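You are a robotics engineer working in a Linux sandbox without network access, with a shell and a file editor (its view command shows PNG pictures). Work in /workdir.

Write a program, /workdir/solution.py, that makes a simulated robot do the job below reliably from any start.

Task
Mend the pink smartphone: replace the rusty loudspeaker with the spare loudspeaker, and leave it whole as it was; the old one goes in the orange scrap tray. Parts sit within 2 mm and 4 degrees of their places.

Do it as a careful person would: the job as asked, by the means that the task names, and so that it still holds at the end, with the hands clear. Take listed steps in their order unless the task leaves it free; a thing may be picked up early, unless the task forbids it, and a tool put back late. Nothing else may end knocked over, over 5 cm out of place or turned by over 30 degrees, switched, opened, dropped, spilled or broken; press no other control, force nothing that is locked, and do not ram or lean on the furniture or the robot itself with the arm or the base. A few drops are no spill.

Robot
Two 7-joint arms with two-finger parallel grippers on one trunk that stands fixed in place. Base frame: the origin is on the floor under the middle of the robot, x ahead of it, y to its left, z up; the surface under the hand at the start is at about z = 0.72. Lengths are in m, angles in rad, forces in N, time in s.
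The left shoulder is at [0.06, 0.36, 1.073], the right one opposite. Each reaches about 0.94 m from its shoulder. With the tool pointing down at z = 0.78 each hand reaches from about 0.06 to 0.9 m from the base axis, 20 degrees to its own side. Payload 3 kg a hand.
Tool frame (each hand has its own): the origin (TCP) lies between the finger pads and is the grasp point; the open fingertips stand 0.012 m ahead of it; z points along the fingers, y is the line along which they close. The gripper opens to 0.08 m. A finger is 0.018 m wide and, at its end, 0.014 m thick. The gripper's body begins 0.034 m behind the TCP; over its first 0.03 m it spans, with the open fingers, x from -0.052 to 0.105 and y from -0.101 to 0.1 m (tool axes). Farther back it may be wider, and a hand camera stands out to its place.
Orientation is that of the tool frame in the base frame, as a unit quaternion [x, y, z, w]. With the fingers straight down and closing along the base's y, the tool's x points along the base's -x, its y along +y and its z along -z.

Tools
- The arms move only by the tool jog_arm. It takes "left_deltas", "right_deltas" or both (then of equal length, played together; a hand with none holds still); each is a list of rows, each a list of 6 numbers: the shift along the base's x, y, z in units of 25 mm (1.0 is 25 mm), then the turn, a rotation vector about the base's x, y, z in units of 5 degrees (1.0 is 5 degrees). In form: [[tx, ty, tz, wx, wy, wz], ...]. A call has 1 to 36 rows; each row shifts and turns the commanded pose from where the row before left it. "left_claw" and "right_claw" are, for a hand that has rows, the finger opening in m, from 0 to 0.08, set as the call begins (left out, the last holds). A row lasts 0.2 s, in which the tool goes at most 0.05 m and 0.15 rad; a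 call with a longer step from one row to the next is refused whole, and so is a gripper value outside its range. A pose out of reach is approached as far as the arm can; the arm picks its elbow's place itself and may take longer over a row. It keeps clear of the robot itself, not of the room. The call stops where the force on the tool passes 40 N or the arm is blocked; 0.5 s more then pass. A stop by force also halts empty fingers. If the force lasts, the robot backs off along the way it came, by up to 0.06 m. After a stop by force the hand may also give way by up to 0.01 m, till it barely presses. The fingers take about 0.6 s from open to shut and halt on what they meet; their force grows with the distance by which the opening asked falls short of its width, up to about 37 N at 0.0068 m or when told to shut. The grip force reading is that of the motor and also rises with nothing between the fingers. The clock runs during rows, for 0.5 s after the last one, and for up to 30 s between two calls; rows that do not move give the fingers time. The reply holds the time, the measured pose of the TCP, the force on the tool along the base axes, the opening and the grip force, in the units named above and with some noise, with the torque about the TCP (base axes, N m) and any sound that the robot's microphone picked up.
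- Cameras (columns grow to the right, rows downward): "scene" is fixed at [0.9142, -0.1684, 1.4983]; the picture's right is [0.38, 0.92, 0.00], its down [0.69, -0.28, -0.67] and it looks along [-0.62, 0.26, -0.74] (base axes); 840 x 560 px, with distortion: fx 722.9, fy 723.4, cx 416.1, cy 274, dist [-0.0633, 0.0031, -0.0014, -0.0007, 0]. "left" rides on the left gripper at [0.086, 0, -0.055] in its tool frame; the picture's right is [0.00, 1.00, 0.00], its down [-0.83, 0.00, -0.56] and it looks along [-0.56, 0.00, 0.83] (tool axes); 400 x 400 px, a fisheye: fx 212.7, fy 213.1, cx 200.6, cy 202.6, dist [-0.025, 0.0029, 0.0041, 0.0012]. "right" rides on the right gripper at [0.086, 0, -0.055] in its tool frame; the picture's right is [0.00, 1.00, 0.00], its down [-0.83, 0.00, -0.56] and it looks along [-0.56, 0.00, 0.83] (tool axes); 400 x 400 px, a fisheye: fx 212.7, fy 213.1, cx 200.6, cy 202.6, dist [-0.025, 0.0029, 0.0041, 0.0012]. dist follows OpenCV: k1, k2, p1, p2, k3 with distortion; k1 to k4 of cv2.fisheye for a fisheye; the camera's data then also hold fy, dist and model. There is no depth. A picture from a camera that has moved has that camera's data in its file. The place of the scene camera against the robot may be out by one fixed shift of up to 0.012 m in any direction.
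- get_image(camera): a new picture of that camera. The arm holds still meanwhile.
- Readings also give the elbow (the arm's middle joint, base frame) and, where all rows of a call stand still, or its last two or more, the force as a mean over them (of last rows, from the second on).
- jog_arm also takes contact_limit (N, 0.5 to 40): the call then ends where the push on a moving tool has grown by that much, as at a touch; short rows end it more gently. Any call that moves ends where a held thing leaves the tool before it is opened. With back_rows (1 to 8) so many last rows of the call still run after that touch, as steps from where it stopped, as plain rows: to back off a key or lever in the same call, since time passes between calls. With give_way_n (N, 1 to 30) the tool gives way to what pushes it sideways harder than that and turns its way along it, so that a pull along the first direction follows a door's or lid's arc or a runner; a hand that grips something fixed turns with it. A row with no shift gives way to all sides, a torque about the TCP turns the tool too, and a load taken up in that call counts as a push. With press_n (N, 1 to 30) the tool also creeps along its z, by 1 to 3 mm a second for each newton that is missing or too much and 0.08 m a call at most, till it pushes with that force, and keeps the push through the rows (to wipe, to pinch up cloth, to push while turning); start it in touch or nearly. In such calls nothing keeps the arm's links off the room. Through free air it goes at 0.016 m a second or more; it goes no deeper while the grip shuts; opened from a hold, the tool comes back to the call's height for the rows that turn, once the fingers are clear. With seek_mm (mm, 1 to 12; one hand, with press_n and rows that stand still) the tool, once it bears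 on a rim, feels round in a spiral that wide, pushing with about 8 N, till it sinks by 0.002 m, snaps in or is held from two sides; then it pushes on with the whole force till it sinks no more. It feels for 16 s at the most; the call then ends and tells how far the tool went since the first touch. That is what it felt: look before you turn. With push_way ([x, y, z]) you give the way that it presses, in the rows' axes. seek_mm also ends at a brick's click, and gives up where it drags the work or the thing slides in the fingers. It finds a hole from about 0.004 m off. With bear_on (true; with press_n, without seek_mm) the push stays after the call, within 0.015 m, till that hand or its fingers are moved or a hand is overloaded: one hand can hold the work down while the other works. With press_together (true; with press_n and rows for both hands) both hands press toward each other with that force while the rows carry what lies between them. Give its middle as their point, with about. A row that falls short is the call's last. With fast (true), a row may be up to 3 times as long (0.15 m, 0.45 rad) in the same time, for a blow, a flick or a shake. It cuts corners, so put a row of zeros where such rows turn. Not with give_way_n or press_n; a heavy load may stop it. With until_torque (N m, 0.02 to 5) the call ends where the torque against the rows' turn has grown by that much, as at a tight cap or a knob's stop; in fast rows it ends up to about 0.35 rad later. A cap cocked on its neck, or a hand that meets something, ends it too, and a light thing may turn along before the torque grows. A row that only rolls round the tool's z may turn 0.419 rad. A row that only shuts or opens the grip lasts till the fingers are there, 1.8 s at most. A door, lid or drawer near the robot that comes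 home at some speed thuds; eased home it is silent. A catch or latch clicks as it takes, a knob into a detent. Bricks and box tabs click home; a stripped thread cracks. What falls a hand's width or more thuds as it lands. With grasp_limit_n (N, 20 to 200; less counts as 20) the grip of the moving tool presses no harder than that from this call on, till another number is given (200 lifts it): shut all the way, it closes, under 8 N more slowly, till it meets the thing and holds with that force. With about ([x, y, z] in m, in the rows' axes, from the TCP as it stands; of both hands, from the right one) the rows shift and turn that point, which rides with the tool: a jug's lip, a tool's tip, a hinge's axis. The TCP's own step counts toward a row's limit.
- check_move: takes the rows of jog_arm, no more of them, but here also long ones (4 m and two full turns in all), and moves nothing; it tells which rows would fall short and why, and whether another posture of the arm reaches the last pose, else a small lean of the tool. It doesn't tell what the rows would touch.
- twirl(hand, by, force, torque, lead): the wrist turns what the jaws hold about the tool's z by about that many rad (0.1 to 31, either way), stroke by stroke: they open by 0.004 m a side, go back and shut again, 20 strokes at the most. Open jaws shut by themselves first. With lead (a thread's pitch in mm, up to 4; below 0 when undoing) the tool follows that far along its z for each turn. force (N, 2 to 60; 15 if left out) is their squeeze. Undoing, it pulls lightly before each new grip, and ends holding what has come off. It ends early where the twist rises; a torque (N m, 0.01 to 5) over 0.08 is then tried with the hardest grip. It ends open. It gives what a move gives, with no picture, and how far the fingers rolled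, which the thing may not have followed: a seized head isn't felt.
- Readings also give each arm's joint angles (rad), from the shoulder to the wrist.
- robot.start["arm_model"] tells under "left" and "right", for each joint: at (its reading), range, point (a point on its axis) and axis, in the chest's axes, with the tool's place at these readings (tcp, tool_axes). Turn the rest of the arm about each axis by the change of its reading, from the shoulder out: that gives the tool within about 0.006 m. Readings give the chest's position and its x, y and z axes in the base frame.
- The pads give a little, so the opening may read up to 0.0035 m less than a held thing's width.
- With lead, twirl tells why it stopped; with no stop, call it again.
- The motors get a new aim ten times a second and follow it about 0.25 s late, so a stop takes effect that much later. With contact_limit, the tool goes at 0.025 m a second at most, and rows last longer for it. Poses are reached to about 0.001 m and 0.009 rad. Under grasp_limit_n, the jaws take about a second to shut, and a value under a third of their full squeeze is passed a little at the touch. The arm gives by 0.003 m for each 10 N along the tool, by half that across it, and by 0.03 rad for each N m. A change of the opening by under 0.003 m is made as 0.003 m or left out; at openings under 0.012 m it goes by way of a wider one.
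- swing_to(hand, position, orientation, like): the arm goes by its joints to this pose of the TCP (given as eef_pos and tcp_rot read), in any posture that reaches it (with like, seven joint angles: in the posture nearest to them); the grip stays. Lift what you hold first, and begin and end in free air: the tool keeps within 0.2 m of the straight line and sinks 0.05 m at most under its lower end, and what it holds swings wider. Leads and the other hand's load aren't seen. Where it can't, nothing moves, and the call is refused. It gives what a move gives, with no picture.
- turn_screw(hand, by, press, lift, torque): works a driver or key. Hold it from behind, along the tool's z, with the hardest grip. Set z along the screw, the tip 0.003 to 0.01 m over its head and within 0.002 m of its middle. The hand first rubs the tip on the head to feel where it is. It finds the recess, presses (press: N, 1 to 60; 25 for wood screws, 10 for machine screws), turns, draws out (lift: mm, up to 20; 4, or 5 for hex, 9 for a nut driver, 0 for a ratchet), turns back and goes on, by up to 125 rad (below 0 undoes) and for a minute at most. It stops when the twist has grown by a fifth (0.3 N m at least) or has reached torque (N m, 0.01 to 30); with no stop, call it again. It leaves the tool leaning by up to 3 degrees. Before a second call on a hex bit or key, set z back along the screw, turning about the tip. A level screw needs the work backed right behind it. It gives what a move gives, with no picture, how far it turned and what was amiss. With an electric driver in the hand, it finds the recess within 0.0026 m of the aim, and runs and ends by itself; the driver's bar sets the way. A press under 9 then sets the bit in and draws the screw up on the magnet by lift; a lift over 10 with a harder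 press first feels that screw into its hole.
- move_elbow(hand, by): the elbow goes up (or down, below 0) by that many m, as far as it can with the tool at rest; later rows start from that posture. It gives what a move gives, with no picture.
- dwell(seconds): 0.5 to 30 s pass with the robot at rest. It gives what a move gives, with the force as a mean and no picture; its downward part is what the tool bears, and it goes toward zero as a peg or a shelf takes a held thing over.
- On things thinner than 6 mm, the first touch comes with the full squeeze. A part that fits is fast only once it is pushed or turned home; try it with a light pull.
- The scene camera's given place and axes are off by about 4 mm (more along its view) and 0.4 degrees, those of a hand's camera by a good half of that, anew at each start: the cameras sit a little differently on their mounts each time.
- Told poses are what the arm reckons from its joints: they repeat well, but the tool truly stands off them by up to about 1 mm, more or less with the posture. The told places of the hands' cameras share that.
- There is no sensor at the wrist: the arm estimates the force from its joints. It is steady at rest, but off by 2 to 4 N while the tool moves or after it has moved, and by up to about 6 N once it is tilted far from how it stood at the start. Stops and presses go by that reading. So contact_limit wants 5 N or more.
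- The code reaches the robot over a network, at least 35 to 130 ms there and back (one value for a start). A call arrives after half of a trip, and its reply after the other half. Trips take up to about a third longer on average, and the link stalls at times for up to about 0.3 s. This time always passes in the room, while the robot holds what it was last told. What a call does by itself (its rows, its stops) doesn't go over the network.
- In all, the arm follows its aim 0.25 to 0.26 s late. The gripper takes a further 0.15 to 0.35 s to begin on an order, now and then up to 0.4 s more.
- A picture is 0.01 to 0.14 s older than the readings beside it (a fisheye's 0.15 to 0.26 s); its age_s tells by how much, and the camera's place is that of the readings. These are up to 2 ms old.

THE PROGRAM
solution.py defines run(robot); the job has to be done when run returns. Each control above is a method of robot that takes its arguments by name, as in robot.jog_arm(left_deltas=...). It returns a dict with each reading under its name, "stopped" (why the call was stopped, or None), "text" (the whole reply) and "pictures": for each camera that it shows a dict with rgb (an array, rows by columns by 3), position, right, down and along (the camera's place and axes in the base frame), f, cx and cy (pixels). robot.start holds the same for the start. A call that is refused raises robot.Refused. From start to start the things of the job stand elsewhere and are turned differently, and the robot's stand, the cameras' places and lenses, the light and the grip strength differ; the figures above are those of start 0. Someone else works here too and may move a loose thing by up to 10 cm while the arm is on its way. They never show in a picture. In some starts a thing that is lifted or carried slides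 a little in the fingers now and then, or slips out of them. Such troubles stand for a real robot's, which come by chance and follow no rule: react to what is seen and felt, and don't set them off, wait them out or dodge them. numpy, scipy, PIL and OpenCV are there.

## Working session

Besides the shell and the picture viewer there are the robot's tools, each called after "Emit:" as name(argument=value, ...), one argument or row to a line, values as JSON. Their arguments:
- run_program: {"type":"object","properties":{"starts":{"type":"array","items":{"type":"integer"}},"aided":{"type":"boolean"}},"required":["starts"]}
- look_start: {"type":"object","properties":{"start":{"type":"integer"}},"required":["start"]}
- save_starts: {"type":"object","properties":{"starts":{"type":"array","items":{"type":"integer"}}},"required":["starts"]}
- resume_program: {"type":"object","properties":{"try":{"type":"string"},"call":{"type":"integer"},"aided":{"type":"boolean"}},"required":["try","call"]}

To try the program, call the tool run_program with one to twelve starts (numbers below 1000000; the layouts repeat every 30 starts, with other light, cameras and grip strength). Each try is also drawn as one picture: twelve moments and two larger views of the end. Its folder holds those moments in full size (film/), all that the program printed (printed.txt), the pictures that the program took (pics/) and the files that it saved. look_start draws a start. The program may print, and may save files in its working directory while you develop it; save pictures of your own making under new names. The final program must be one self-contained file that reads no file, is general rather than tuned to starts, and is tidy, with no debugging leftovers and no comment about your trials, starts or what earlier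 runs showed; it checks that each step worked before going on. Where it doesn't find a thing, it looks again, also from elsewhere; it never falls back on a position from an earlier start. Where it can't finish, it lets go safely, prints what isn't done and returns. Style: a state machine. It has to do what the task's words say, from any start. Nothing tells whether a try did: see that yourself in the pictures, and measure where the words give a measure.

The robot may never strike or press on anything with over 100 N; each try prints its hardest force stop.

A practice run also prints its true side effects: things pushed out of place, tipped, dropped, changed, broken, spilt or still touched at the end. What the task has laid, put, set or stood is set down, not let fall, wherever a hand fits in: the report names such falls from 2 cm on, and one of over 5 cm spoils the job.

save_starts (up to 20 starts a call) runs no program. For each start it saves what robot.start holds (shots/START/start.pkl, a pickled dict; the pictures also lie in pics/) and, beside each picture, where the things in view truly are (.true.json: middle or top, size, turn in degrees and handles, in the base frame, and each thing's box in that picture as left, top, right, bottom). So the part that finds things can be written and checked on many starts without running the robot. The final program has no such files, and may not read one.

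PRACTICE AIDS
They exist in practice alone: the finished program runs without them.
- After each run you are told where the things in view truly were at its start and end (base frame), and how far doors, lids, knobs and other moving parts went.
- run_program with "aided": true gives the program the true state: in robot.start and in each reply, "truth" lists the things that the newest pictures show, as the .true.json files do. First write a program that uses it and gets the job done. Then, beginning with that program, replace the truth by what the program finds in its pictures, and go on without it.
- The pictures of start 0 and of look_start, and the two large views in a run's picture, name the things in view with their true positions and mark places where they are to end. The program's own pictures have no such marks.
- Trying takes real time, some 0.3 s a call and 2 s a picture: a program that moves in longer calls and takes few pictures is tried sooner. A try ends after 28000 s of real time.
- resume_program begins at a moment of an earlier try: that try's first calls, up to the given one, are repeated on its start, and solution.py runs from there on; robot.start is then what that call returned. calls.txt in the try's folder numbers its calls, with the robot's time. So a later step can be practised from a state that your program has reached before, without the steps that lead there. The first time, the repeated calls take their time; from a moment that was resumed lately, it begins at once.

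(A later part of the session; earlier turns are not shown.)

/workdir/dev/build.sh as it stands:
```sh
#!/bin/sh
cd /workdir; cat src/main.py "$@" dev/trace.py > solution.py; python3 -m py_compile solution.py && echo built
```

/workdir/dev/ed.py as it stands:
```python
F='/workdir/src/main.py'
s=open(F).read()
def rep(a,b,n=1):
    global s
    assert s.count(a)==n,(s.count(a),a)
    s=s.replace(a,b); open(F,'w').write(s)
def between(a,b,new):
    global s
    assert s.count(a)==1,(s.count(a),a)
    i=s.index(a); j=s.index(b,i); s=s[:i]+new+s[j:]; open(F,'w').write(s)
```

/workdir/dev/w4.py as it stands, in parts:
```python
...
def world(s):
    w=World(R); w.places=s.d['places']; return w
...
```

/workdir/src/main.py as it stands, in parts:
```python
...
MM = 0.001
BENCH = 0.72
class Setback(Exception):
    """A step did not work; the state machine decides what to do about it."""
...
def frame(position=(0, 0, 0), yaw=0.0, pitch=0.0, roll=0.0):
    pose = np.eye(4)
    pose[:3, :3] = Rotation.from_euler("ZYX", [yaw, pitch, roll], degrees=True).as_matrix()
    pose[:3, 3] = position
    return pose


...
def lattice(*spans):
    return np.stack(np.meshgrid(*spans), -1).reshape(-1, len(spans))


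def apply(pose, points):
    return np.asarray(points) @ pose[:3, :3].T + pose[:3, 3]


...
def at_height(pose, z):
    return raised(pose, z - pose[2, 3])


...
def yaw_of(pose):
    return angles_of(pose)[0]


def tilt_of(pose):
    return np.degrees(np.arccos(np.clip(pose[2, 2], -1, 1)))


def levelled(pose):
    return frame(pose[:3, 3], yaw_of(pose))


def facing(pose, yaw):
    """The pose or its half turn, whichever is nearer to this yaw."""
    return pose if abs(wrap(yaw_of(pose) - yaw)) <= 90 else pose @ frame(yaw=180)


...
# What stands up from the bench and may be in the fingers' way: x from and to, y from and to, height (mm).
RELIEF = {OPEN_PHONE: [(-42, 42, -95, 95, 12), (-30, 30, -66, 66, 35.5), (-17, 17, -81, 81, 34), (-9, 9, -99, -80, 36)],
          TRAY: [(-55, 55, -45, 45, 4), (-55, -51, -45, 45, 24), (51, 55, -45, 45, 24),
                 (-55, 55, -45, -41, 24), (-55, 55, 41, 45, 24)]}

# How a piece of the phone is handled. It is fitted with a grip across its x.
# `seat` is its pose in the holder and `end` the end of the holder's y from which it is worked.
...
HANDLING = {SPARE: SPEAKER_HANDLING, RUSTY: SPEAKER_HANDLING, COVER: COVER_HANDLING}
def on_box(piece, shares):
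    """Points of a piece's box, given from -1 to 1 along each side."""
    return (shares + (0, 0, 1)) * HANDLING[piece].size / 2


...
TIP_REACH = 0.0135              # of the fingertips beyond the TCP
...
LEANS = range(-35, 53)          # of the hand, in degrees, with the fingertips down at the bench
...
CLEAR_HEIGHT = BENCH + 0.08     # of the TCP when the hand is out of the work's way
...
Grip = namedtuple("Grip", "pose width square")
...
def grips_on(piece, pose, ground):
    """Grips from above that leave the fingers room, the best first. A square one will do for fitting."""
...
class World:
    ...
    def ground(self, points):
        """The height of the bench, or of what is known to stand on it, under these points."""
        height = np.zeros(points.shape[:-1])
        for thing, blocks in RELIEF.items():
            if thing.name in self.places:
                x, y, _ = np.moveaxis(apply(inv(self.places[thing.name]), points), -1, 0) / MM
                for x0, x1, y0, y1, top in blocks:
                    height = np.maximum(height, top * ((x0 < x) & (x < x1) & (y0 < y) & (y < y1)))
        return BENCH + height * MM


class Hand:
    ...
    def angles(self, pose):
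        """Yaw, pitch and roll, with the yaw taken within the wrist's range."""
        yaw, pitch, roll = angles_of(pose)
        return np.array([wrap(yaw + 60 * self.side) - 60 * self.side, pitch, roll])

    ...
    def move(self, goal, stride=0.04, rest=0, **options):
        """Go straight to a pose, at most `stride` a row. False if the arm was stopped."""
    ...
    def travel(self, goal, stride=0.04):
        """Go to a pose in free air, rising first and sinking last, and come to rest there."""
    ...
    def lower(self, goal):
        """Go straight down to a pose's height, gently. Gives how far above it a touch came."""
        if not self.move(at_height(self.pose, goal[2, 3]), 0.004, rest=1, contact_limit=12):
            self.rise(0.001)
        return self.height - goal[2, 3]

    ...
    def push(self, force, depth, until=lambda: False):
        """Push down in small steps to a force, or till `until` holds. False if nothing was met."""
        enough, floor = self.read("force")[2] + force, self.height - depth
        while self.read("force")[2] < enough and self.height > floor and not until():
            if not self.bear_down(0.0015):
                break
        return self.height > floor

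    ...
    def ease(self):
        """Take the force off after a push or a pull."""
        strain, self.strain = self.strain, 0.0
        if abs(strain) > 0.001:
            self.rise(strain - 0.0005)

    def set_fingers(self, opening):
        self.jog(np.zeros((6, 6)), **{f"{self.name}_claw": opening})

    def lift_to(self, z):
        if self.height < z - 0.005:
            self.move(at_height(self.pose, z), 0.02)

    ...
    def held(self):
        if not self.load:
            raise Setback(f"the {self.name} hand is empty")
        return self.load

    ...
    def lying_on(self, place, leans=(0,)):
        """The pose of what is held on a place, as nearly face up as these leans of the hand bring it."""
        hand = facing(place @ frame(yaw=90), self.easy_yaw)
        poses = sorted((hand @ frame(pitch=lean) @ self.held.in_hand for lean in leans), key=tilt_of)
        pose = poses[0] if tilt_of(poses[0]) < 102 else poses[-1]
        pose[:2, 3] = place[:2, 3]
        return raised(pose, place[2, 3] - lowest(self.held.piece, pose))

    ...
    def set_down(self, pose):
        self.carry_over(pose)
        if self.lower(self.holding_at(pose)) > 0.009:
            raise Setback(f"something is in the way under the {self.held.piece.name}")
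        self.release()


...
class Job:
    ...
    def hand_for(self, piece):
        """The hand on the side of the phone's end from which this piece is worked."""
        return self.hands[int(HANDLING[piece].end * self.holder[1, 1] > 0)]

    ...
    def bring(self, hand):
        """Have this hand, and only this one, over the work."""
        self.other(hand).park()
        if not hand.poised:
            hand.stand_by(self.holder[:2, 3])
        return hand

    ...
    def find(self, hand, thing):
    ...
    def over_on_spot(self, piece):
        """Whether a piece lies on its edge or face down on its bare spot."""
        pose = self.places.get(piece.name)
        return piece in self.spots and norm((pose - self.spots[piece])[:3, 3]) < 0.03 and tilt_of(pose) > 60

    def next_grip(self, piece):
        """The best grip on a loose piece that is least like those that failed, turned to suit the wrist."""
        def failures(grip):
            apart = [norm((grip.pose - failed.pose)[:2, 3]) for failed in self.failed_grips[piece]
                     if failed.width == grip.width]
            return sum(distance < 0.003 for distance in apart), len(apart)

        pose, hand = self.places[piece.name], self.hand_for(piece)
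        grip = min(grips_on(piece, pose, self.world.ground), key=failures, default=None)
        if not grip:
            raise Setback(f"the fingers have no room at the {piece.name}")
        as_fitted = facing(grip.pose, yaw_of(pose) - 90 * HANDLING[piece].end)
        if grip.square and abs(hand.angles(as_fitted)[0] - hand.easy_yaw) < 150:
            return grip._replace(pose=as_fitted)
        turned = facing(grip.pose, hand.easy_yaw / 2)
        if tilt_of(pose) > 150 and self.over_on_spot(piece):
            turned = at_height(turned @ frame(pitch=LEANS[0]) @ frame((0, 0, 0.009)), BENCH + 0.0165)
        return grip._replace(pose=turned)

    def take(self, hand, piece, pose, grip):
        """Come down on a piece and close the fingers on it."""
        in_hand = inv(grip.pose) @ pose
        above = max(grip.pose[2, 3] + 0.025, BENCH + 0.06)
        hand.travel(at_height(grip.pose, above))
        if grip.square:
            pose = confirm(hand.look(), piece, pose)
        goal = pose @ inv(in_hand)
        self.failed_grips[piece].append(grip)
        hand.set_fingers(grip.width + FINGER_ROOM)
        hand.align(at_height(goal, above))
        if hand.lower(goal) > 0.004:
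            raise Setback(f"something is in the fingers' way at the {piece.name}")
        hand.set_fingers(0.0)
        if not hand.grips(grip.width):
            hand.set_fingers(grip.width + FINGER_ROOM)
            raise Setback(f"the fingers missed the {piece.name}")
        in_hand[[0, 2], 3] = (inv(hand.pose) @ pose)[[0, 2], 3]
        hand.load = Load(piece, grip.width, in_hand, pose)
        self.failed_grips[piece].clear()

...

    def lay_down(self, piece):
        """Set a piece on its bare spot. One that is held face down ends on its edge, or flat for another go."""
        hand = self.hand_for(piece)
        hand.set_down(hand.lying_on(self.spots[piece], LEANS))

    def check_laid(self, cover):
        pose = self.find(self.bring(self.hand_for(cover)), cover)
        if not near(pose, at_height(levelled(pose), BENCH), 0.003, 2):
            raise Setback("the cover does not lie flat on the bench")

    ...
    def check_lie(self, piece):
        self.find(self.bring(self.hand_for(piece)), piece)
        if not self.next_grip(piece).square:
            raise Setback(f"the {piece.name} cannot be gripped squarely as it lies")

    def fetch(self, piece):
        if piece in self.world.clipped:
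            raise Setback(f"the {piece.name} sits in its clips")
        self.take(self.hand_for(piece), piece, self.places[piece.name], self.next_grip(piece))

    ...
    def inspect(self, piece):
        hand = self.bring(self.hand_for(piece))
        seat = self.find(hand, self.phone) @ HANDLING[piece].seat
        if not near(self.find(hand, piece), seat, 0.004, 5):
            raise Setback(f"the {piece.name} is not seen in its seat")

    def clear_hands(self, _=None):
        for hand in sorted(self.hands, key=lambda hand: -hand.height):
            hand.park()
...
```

```bash
cd /workdir/dev; python3 - <<'E'
from ed import *
between("RELIEF = {","# How a piece of the phone is handled",'''RELIEF = {"phone": [(-42, 42, -95, 95, 12), (-30, 30, -66, 66, 35.5), (-17, 17, -81, 81, 34), (-9, 9, -99, -80, 36)],
          "scrap tray": [(-55, 55, -45, 45, 4), (-55, -51, -45, 45, 24), (51, 55, -45, 45, 24),
                         (-55, 55, -45, -41, 24), (-55, 55, 41, 45, 24)],
          "spare's rest": [(-18, 18, -7, 7, 8)]}

''')
rep("""        for thing, blocks in RELIEF.items():
            if thing.name in self.places:
                x, y, _ = np.moveaxis(apply(inv(self.places[thing.name]), points), -1, 0) / MM
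""","""        for name, blocks in RELIEF.items():
            if name in self.places:
                x, y, _ = np.moveaxis(apply(inv(self.places[name]), points), -1, 0) / MM
""")
between("    def next_grip(self, piece):","    def take(",'''    def untried_grips(self, piece):
        """The grips on a loose piece that have not failed yet, those least like the failed ones first."""
        def apart(grip):
            return [norm((grip.pose - failed.pose)[:2, 3]) for failed in self.failed_grips[piece]
                    if failed.width == grip.width]

        grips = grips_on(piece, self.places[piece.name], self.world.ground)
        return sorted((grip for grip in grips if min(apart(grip), default=1) > 0.006), key=lambda grip: len(apart(grip)))

    def next_grip(self, piece):
        """The grip to try now, turned as for fitting if the wrist allows, or leaning back to roll the piece over."""
        pose, hand, grips = self.places[piece.name], self.hand_for(piece), self.untried_grips(piece)
        if not grips:
            raise Setback(f"the fingers have no room at the {piece.name}")
        grip = grips[0]
        as_fitted = facing(grip.pose, yaw_of(pose) - 90 * HANDLING[piece].end)
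        turned = facing(grip.pose, hand.easy_yaw / 2)
        if tilt_of(pose) > 150 and self.over_on_spot(piece):
            turned = at_height(turned @ frame(pitch=LEANS[0]) @ frame((0, 0, 0.009)), BENCH + 0.0165)
        elif grip.width == HANDLING[piece].size[0] and abs(hand.angles(as_fitted)[0] - hand.easy_yaw) < 150:
            return grip._replace(pose=as_fitted)
        return Grip(turned, grip.width, False)

    def drag_clear(self, piece):
        """Draw a piece to where there is more room, with the shut fingertips on top of it."""
        pose, hand, ground = self.places[piece.name], self.hand_for(piece), self.world.ground
        body = apply(pose, on_box(piece, lattice(*[np.linspace(-1, 1, 9)] * 3)))

        def merit(shift):
            way = body + np.linspace(0, 1, 12)[:, None, None] * shift
            return -(ground(way) > way[..., 2] + 0.003).sum() / 20 + len(grips_on(piece, frame(shift) @ pose, ground))

        shift = max((0.03 * frame(yaw=heading)[:3, 0] for heading in range(0, 360, 15)), key=merit)
        tips = facing(frame(body.mean(0), yaw_of(pose) + 90), hand.easy_yaw / 2)
        hand.travel(at_height(tips, CLEAR_HEIGHT))
        hand.set_fingers(0.0)
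        hand.lower(at_height(tips, body[:, 2].max() + TIP_REACH + 0.003))
        hand.push(6, 0.01)
        hand.move(frame(shift - (0, 0, hand.strain)) @ hand.pose, 0.004)
        hand.ease()
        hand.lift_to(CLEAR_HEIGHT)
        self.places[piece.name] = frame(shift) @ pose
        self.failed_grips[piece].clear()

''')
between("    def lay_down(self, piece):","    def check_laid(",'''    def lay_down(self, piece):
        """Set a piece on its bare spot, as near face up and the right way round as one go brings it."""
        hand, spot = self.hand_for(piece), self.spots[piece]
        pose = hand.lying_on(spot, LEANS)
        if tilt_of(hand.held.origin) < 10 and abs(yaw_of(inv(spot) @ pose)) > 135:
            pose = spot @ frame(yaw=-0.9 * hand.easy_yaw) @ inv(spot) @ pose
        hand.set_down(pose)

''')
rep("""        self.find(self.bring(self.hand_for(piece)), piece)
        if not self.next_grip(piece).square:
""","""        first_sight = piece.name not in self.places
        pose = self.find(self.bring(self.hand_for(piece)), piece)
        if first_sight and pose[2, 3] > BENCH + 0.004:
            self.places["spare's rest"] = levelled(pose)
        if not self.next_grip(piece).square:
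""")
rep("""        self.find(self.bring(self.hand_for(piece)), piece)
        self.fetch(piece)
""","""        hand = self.bring(self.hand_for(piece))
        self.find(hand, piece)
        if piece not in self.world.clipped and not self.untried_grips(piece):
            self.drag_clear(piece)
            self.find(hand, piece)
        self.fetch(piece)
""")
E
cd ..; sed -n '/    def bear_down/,/    def set_fingers/p' src/main.py | head -8 >/dev/null; sed -i "s/^_inject(.*/_inject({'scrap the rusty one': 1, 'bring the spare': 1})/" dev/inject.py; cat >> dev/inject.py <<'E'
E
cp dev/inject.py dev/inject_drag.py; cat >> dev/inject_drag.py <<'E'
_untried = Job.untried_grips
_forced = Counter()
def _untried2(self, piece):
    if self.state.startswith(('pick up', 'regain')) and _forced[piece] == 0:
        _forced[piece] = 1; print('  FORCED drag'); return []
    return _untried(self, piece)
Job.untried_grips = _untried2
E
dev/build.sh dev/inject_drag.py
```

```text
built
```

```bash
cd /workdir/dev; python3 - <<'E'
from ed import *
rep("hand.move(frame(shift - (0, 0, hand.strain)) @ hand.pose, 0.004)","hand.move(frame(shift) @ hand.pose, 0.004)")
E
cd ..; sed -i "s/^_inject(.*/_inject({'lay the cover down': 1, 'scrap the rusty one': 1, 'bring the spare': 1, 'bring the cover': 1})/" dev/inject.py dev/inject_drag.py; dev/build.sh dev/inject_drag.py
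```

```text
built
```

Emit:
run_program(
  starts=[18,3,7,12],
  aided=true,
)

```text
start 18: the program ran to its end; ended at 521 s after 388 calls; force stops 1, the hardest at 40 N; side effects: none; picture: runs/025_start18/film.png
truly, at the start (base frame, m): spare loudspeaker middle [0.302, -0.023, 0.731], turned -59.0 degrees; pink back cover middle [0.4, 0.02, 0.758], turned -90.0 degrees; orange scrap tray top [0.37, 0.2, 0.724], turned -90.0 degrees; battery charger plug middle [0.56, -0.358, 0.805], turned -180.0 degrees; phone hot plate plug middle [0.79, -0.358, 0.805], turned -180.0 degrees; heat dial middle [0.698, -0.125, 0.75], turned to 0.0 degrees (shut 0.0, open 270.0); battery charger cord middle [0.572, -0.286, 0.732]; charge key middle [0.516, -0.175, 0.742], slid to -0.0 (shut 0.0, open 0.002); battery charger middle [0.555, -0.13, 0.732], turned -90.0 degrees; phone hot plate middle [0.775, -0.1, 0.756], turned -90.0 degrees; phone hot plate cord middle [0.792, -0.289, 0.732]; flat phone battery lead middle [0.651, -0.058, 0.723], turned to -0.1 degrees (shut -10.0, open 170.0); black circuit board middle [0.55, 0.235, 0.721], turned 82.0 degrees; repair ticket middle [0.412, -0.245, 0.748], turned -90.0 degrees; red phone middle [0.565, 0.4, 0.724], turned 98.0 degrees; orange scrap tray middle [0.37, 0.2, 0.732], turned -90.0 degrees
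truly, at the end (base frame, m): pink back cover middle [0.4, 0.02, 0.758], turned -90.0 degrees; rusty loudspeaker middle [0.368, 0.182, 0.727], turned -113.0 degrees; orange scrap tray top [0.37, 0.2, 0.724], turned -90.0 degrees; battery charger plug middle [0.56, -0.358, 0.805], turned -180.0 degrees; teal phone middle [0.565, 0.51, 0.724], turned 86.0 degrees; red phone middle [0.565, 0.4, 0.724], turned 98.0 degrees; battery charger cord middle [0.572, -0.286, 0.732]; repair ticket middle [0.412, -0.245, 0.748], turned -90.0 degrees; black circuit board middle [0.55, 0.235, 0.721], turned 82.0 degrees; steel screw dish middle [0.735, 0.445, 0.728], turned 90.0 degrees; orange scrap tray middle [0.37, 0.2, 0.732], turned -90.0 degrees; charge key middle [0.516, -0.175, 0.742], slid to -0.0 (shut 0.0, open 0.002); wipes box middle [0.748, 0.245, 0.761], turned 133.0 degrees
truly, parts that move: heat dial turns from 0 (shut) to 270 (open) degrees: 0 at the start, 0 to 0 on the way, 0 at the end; charge key slides from 0 (shut) to 2 (open) mm: -0 at the start, -0 to -0 on the way, -0 at the end; flat phone battery lead turns from -10 (shut) to 170 (open) degrees: -0.1 at the start, -0.1 to -0.1 on the way, -0.1 at the end; alcohol pump dish slides from 0 (shut) to 4 (open) mm: -0 at the start, -0 to -0 on the way, -0 at the end; new phone battery pull tab turns from -9 (shut) to 180 (open) degrees: -9 at the start, -9 to -9 on the way, -9 at the end; hot plate power key slides from 0 (shut) to 2 (open) mm: -0 at the start, -0 to -0 on the way, -0 at the end; charger spring pin slides from 0 (shut) to 1 (open) mm: -0 at the start, -0 to -0 on the way, -0 at the end
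Done: the spare is in, the cover is on and the rusty loudspeaker lies in the tray.

start 3: the program ran to its end; ended at 1198 s after 682 calls; force stops 1, the hardest at 40 N; side effects: none; picture: runs/025_start3/film.png
truly, at the start (base frame, m): spare loudspeaker middle [0.421, -0.236, 0.731], turned -110.0 degrees; pink back cover middle [0.4, -0.08, 0.758], turned -90.0 degrees; orange scrap tray top [0.37, 0.1, 0.724], turned -90.0 degrees; alcohol pump dish middle [0.7, -0.015, 0.805], slid to -0.0 (shut 0.0, open 0.004); battery charger plug middle [0.56, -0.458, 0.805], turned -180.0 degrees; charge key middle [0.516, -0.275, 0.742], slid to -0.0 (shut 0.0, open 0.002); black circuit board middle [0.55, 0.135, 0.721], turned 82.0 degrees; gold glass back middle [0.555, 0.0, 0.728], turned -180.0 degrees; gold phone middle [0.555, 0.0, 0.723], turned -180.0 degrees; battery charger middle [0.555, -0.23, 0.732], turned -90.0 degrees; repair ticket middle [0.412, -0.345, 0.748], turned -90.0 degrees; alcohol dispenser middle [0.7, -0.015, 0.759], turned -90.0 degrees; battery charger cord middle [0.572, -0.386, 0.732]; loudspeaker rest middle [0.421, -0.236, 0.724], turned -110.0 degrees; wipes box middle [0.748, 0.145, 0.761], turned 133.0 degrees; orange scrap tray middle [0.37, 0.1, 0.732], turned -90.0 degrees
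truly, at the end (base frame, m): spare loudspeaker middle [0.272, -0.227, 0.723], turned 90.0 degrees; pink back cover middle [0.398, 0.243, 0.724], turned -90.0 degrees; rusty loudspeaker middle [0.371, 0.101, 0.727], turned -89.0 degrees; orange scrap tray top [0.37, 0.101, 0.724], turned -90.0 degrees; battery charger plug middle [0.56, -0.458, 0.805], turned -180.0 degrees; microfibre cloth middle [0.546, 0.573, 0.723], its own corners [[0.615, 0.506, 0.723], [0.611, 0.636, 0.725], [0.481, 0.637, 0.723], [0.485, 0.508, 0.723]], 100% lying open; repair ticket middle [0.412, -0.345, 0.748], turned -90.0 degrees; teal phone middle [0.565, 0.41, 0.724], turned 86.0 degrees; battery charger cord middle [0.572, -0.386, 0.732]; charge key middle [0.516, -0.275, 0.742], slid to -0.0 (shut 0.0, open 0.002); red phone middle [0.565, 0.3, 0.724], turned 98.0 degrees; new phone battery pull tab middle [0.683, 0.59, 0.722], turned to -9.0 degrees (shut -9.0, open 180.0); loudspeaker rest middle [0.421, -0.236, 0.724], turned -110.0 degrees; new phone battery middle [0.682, 0.63, 0.722], turned -180.0 degrees; battery charger middle [0.555, -0.23, 0.732], turned -90.0 degrees; white back cover middle [0.735, 0.485, 0.722], turned 94.0 degrees
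truly, parts that move: alcohol pump dish slides from 0 (shut) to 4 (open) mm: -0 at the start, -0 to -0 on the way, -0 at the end; charge key slides from 0 (shut) to 2 (open) mm: -0 at the start, -0 to -0 on the way, -0 at the end; heat dial turns from 0 (shut) to 270 (open) degrees: 0 at the start, 0 to 0 on the way, 0 at the end; new phone battery pull tab turns from -9 (shut) to 180 (open) degrees: -9 at the start, -9 to -9 on the way, -9 at the end; flat phone battery lead turns from -10 (shut) to 170 (open) degrees: -0.1 at the start, -0.1 to -0.1 on the way, -0.1 at the end; hot plate power key slides from 0 (shut) to 2 (open) mm: -0 at the start, -0 to -0 on the way, -0 at the end; charger spring pin slides from 0 (shut) to 1 (open) mm: -0 at the start, -0 to -0 on the way, -0 at the end
Not done: 'measure for the spare' and the steps after it.

start 7: the program ran to its end; ended at 757 s after 562 calls; force stops 1, the hardest at 40 N; side effects: none; picture: runs/025_start7/film.png
truly, at the start (base frame, m): spare loudspeaker middle [0.411, -0.165, 0.731], turned -125.0 degrees; pink back cover middle [0.5, 0.02, 0.758], turned -90.0 degrees; orange scrap tray top [0.47, 0.2, 0.724], turned -90.0 degrees; battery charger plug middle [0.66, -0.358, 0.805], turned -180.0 degrees; repair ticket middle [0.512, -0.245, 0.748], turned -90.0 degrees; charge key middle [0.616, -0.175, 0.742], slid to -0.0 (shut 0.0, open 0.002); black circuit board middle [0.65, 0.235, 0.721], turned 82.0 degrees; orange scrap tray middle [0.47, 0.2, 0.732], turned -90.0 degrees; red phone middle [0.665, 0.4, 0.724], turned 98.0 degrees; battery charger middle [0.655, -0.13, 0.732], turned -90.0 degrees; battery charger cord middle [0.672, -0.286, 0.732]; loudspeaker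 rest middle [0.411, -0.165, 0.724], turned -125.0 degrees; gold glass back middle [0.655, 0.1, 0.728], turned -180.0 degrees; gold phone middle [0.655, 0.1, 0.723], turned -180.0 degrees; alcohol pump dish middle [0.8, 0.085, 0.805], slid to -0.0 (shut 0.0, open 0.004); teal phone middle [0.665, 0.51, 0.724], turned 86.0 degrees
truly, at the end (base frame, m): pink back cover middle [0.5, 0.02, 0.758], turned -90.0 degrees; rusty loudspeaker middle [0.47, 0.202, 0.727], turned -90.0 degrees; orange scrap tray top [0.47, 0.2, 0.724], turned -90.0 degrees; battery charger plug middle [0.66, -0.358, 0.805], turned -180.0 degrees; red phone middle [0.666, 0.4, 0.724], turned 98.0 degrees; repair ticket middle [0.512, -0.245, 0.748], turned -90.0 degrees; orange scrap tray middle [0.47, 0.2, 0.732], turned -90.0 degrees; battery charger cord middle [0.672, -0.286, 0.732]; black circuit board middle [0.65, 0.235, 0.721], turned 82.0 degrees; loudspeaker rest middle [0.411, -0.165, 0.724], turned -125.0 degrees; charge key middle [0.616, -0.175, 0.742], slid to -0.0 (shut 0.0, open 0.002)
truly, parts that move: charge key slides from 0 (shut) to 2 (open) mm: -0 at the start, -0 to -0 on the way, -0 at the end; alcohol pump dish slides from 0 (shut) to 4 (open) mm: -0 at the start, -0 to -0 on the way, -0 at the end; hot plate power key slides from 0 (shut) to 2 (open) mm: -0 at the start, -0 to -0 on the way, -0 at the end; heat dial turns from 0 (shut) to 270 (open) degrees: 0 at the start, 0 to 0 on the way, 0 at the end; flat phone battery lead turns from -10 (shut) to 170 (open) degrees: -0.1 at the start, -0.1 to -0.1 on the way, -0.1 at the end; charger spring pin slides from 0 (shut) to 1 (open) mm: -0 at the start, -0 to -0 on the way, -0 at the end
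Done: the spare is in, the cover is on and the rusty loudspeaker lies in the tray.

start 12: the program ran to its end; ended at 581 s after 456 calls; force stops 2, the hardest at 42 N; side effects: none; picture: runs/025_start12/film.png
truly, at the start (base frame, m): spare loudspeaker middle [0.467, -0.274, 0.731], turned -106.0 degrees; pink back cover middle [0.55, -0.08, 0.758], turned -90.0 degrees; orange scrap tray top [0.52, 0.1, 0.724], turned -90.0 degrees; repair ticket middle [0.562, -0.345, 0.748], turned -90.0 degrees; loudspeaker rest middle [0.467, -0.274, 0.724], turned -106.0 degrees; orange scrap tray middle [0.52, 0.1, 0.732], turned -90.0 degrees; charge key middle [0.666, -0.275, 0.742], slid to -0.0 (shut 0.0, open 0.002); battery charger plug middle [0.71, -0.458, 0.805], turned -180.0 degrees; phone holder middle [0.55, -0.08, 0.74], turned -90.0 degrees; battery charger middle [0.705, -0.23, 0.732], turned -90.0 degrees; battery charger cord middle [0.722, -0.386, 0.732]; black circuit board middle [0.7, 0.135, 0.721], turned 82.0 degrees; gold glass back middle [0.705, 0.0, 0.728], turned -180.0 degrees; gold phone middle [0.705, 0.0, 0.723], turned -180.0 degrees; heat dial middle [0.848, -0.225, 0.75], turned to 0.0 degrees (shut 0.0, open 270.0); flat phone battery middle [0.78, -0.106, 0.722], turned 90.0 degrees
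truly, at the end (base frame, m): pink back cover middle [0.55, -0.08, 0.758], turned -90.0 degrees; rusty loudspeaker middle [0.519, 0.102, 0.727], turned -90.0 degrees; orange scrap tray top [0.52, 0.101, 0.724], turned -90.0 degrees; repair ticket middle [0.562, -0.345, 0.748], turned -90.0 degrees; battery charger plug middle [0.71, -0.458, 0.805], turned -180.0 degrees; loudspeaker rest middle [0.467, -0.274, 0.724], turned -106.0 degrees; microfibre cloth middle [0.696, 0.573, 0.723], its own corners [[0.764, 0.506, 0.723], [0.76, 0.636, 0.725], [0.631, 0.638, 0.723], [0.635, 0.508, 0.723]], 100% lying open; teal phone middle [0.715, 0.41, 0.724], turned 86.0 degrees; battery charger cord middle [0.722, -0.386, 0.732]; charge key middle [0.666, -0.275, 0.742], slid to -0.0 (shut 0.0, open 0.002); red phone middle [0.715, 0.3, 0.724], turned 98.0 degrees; battery charger middle [0.705, -0.23, 0.732], turned -90.0 degrees
truly, parts that move: charge key slides from 0 (shut) to 2 (open) mm: -0 at the start, -0 to -0 on the way, -0 at the end; heat dial turns from 0 (shut) to 270 (open) degrees: 0 at the start, 0 to 0 on the way, 0 at the end; alcohol pump dish slides from 0 (shut) to 4 (open) mm: -0 at the start, -0 to -0 on the way, -0 at the end; flat phone battery lead turns from -10 (shut) to 170 (open) degrees: -0.1 at the start, -0.1 to -0.1 on the way, -0.1 at the end; charger spring pin slides from 0 (shut) to 1 (open) mm: -0 at the start, -0 to -0 on the way, -0 at the end
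Done: the spare is in, the cover is on and the rusty loudspeaker lies in the tray.
```

```bash
cd /workdir && ls && ls dev && cat dev/sum.sh && wc -l src/main.py
```

```text
__pycache__
dev
pics
runs
shots
solution.py
src
start0
base.py
build.sh
e1.py
e2.py
e3.py
e4.py
e5.py
e6.py
e7.py
e8.py
e9.py
ed.py
geo.py
h.py
h2.py
inject.py
inject_drag.py
ins.sh
kin.py
m.png
main_v1.py
main_v2.py
mont.py
patch1.py
sum.sh
t.py
t1.py
t2.py
t3.py
t4.py
t5.py
t6.py
t7.py
tab.py
trace.py
u1.py
u2.py
u3.py
v1.py
v2.py
v3.py
v4.py
v5.py
vis.py
w1.py
w2.py
w3.py
w4.py
w5.py
w6.py
w7.py
w8.py
x_pitch.py
ylib.py
z.png
#!/bin/sh
# usage: sum.sh run_dir [max lines] [start pattern]
sed -n "/${3:-DROP\|slipped}/,\$p" /workdir/runs/$1/log.txt | grep -v " fit \| align \| lower \| push \|== \|left the tool\|slipped out\|heard\|does not lie on its seat\|squarely\|changed by as much" | sed 's/loudspeaker//; s/  */ /g; s/\[[0-9, ]*\] (/(/; s/take \(.*\) (.*) grip/take \1/; s/jog_arm.*stopped in/stop/' | cut -c1-140 | head -${2:-30}
1171 src/main.py
```

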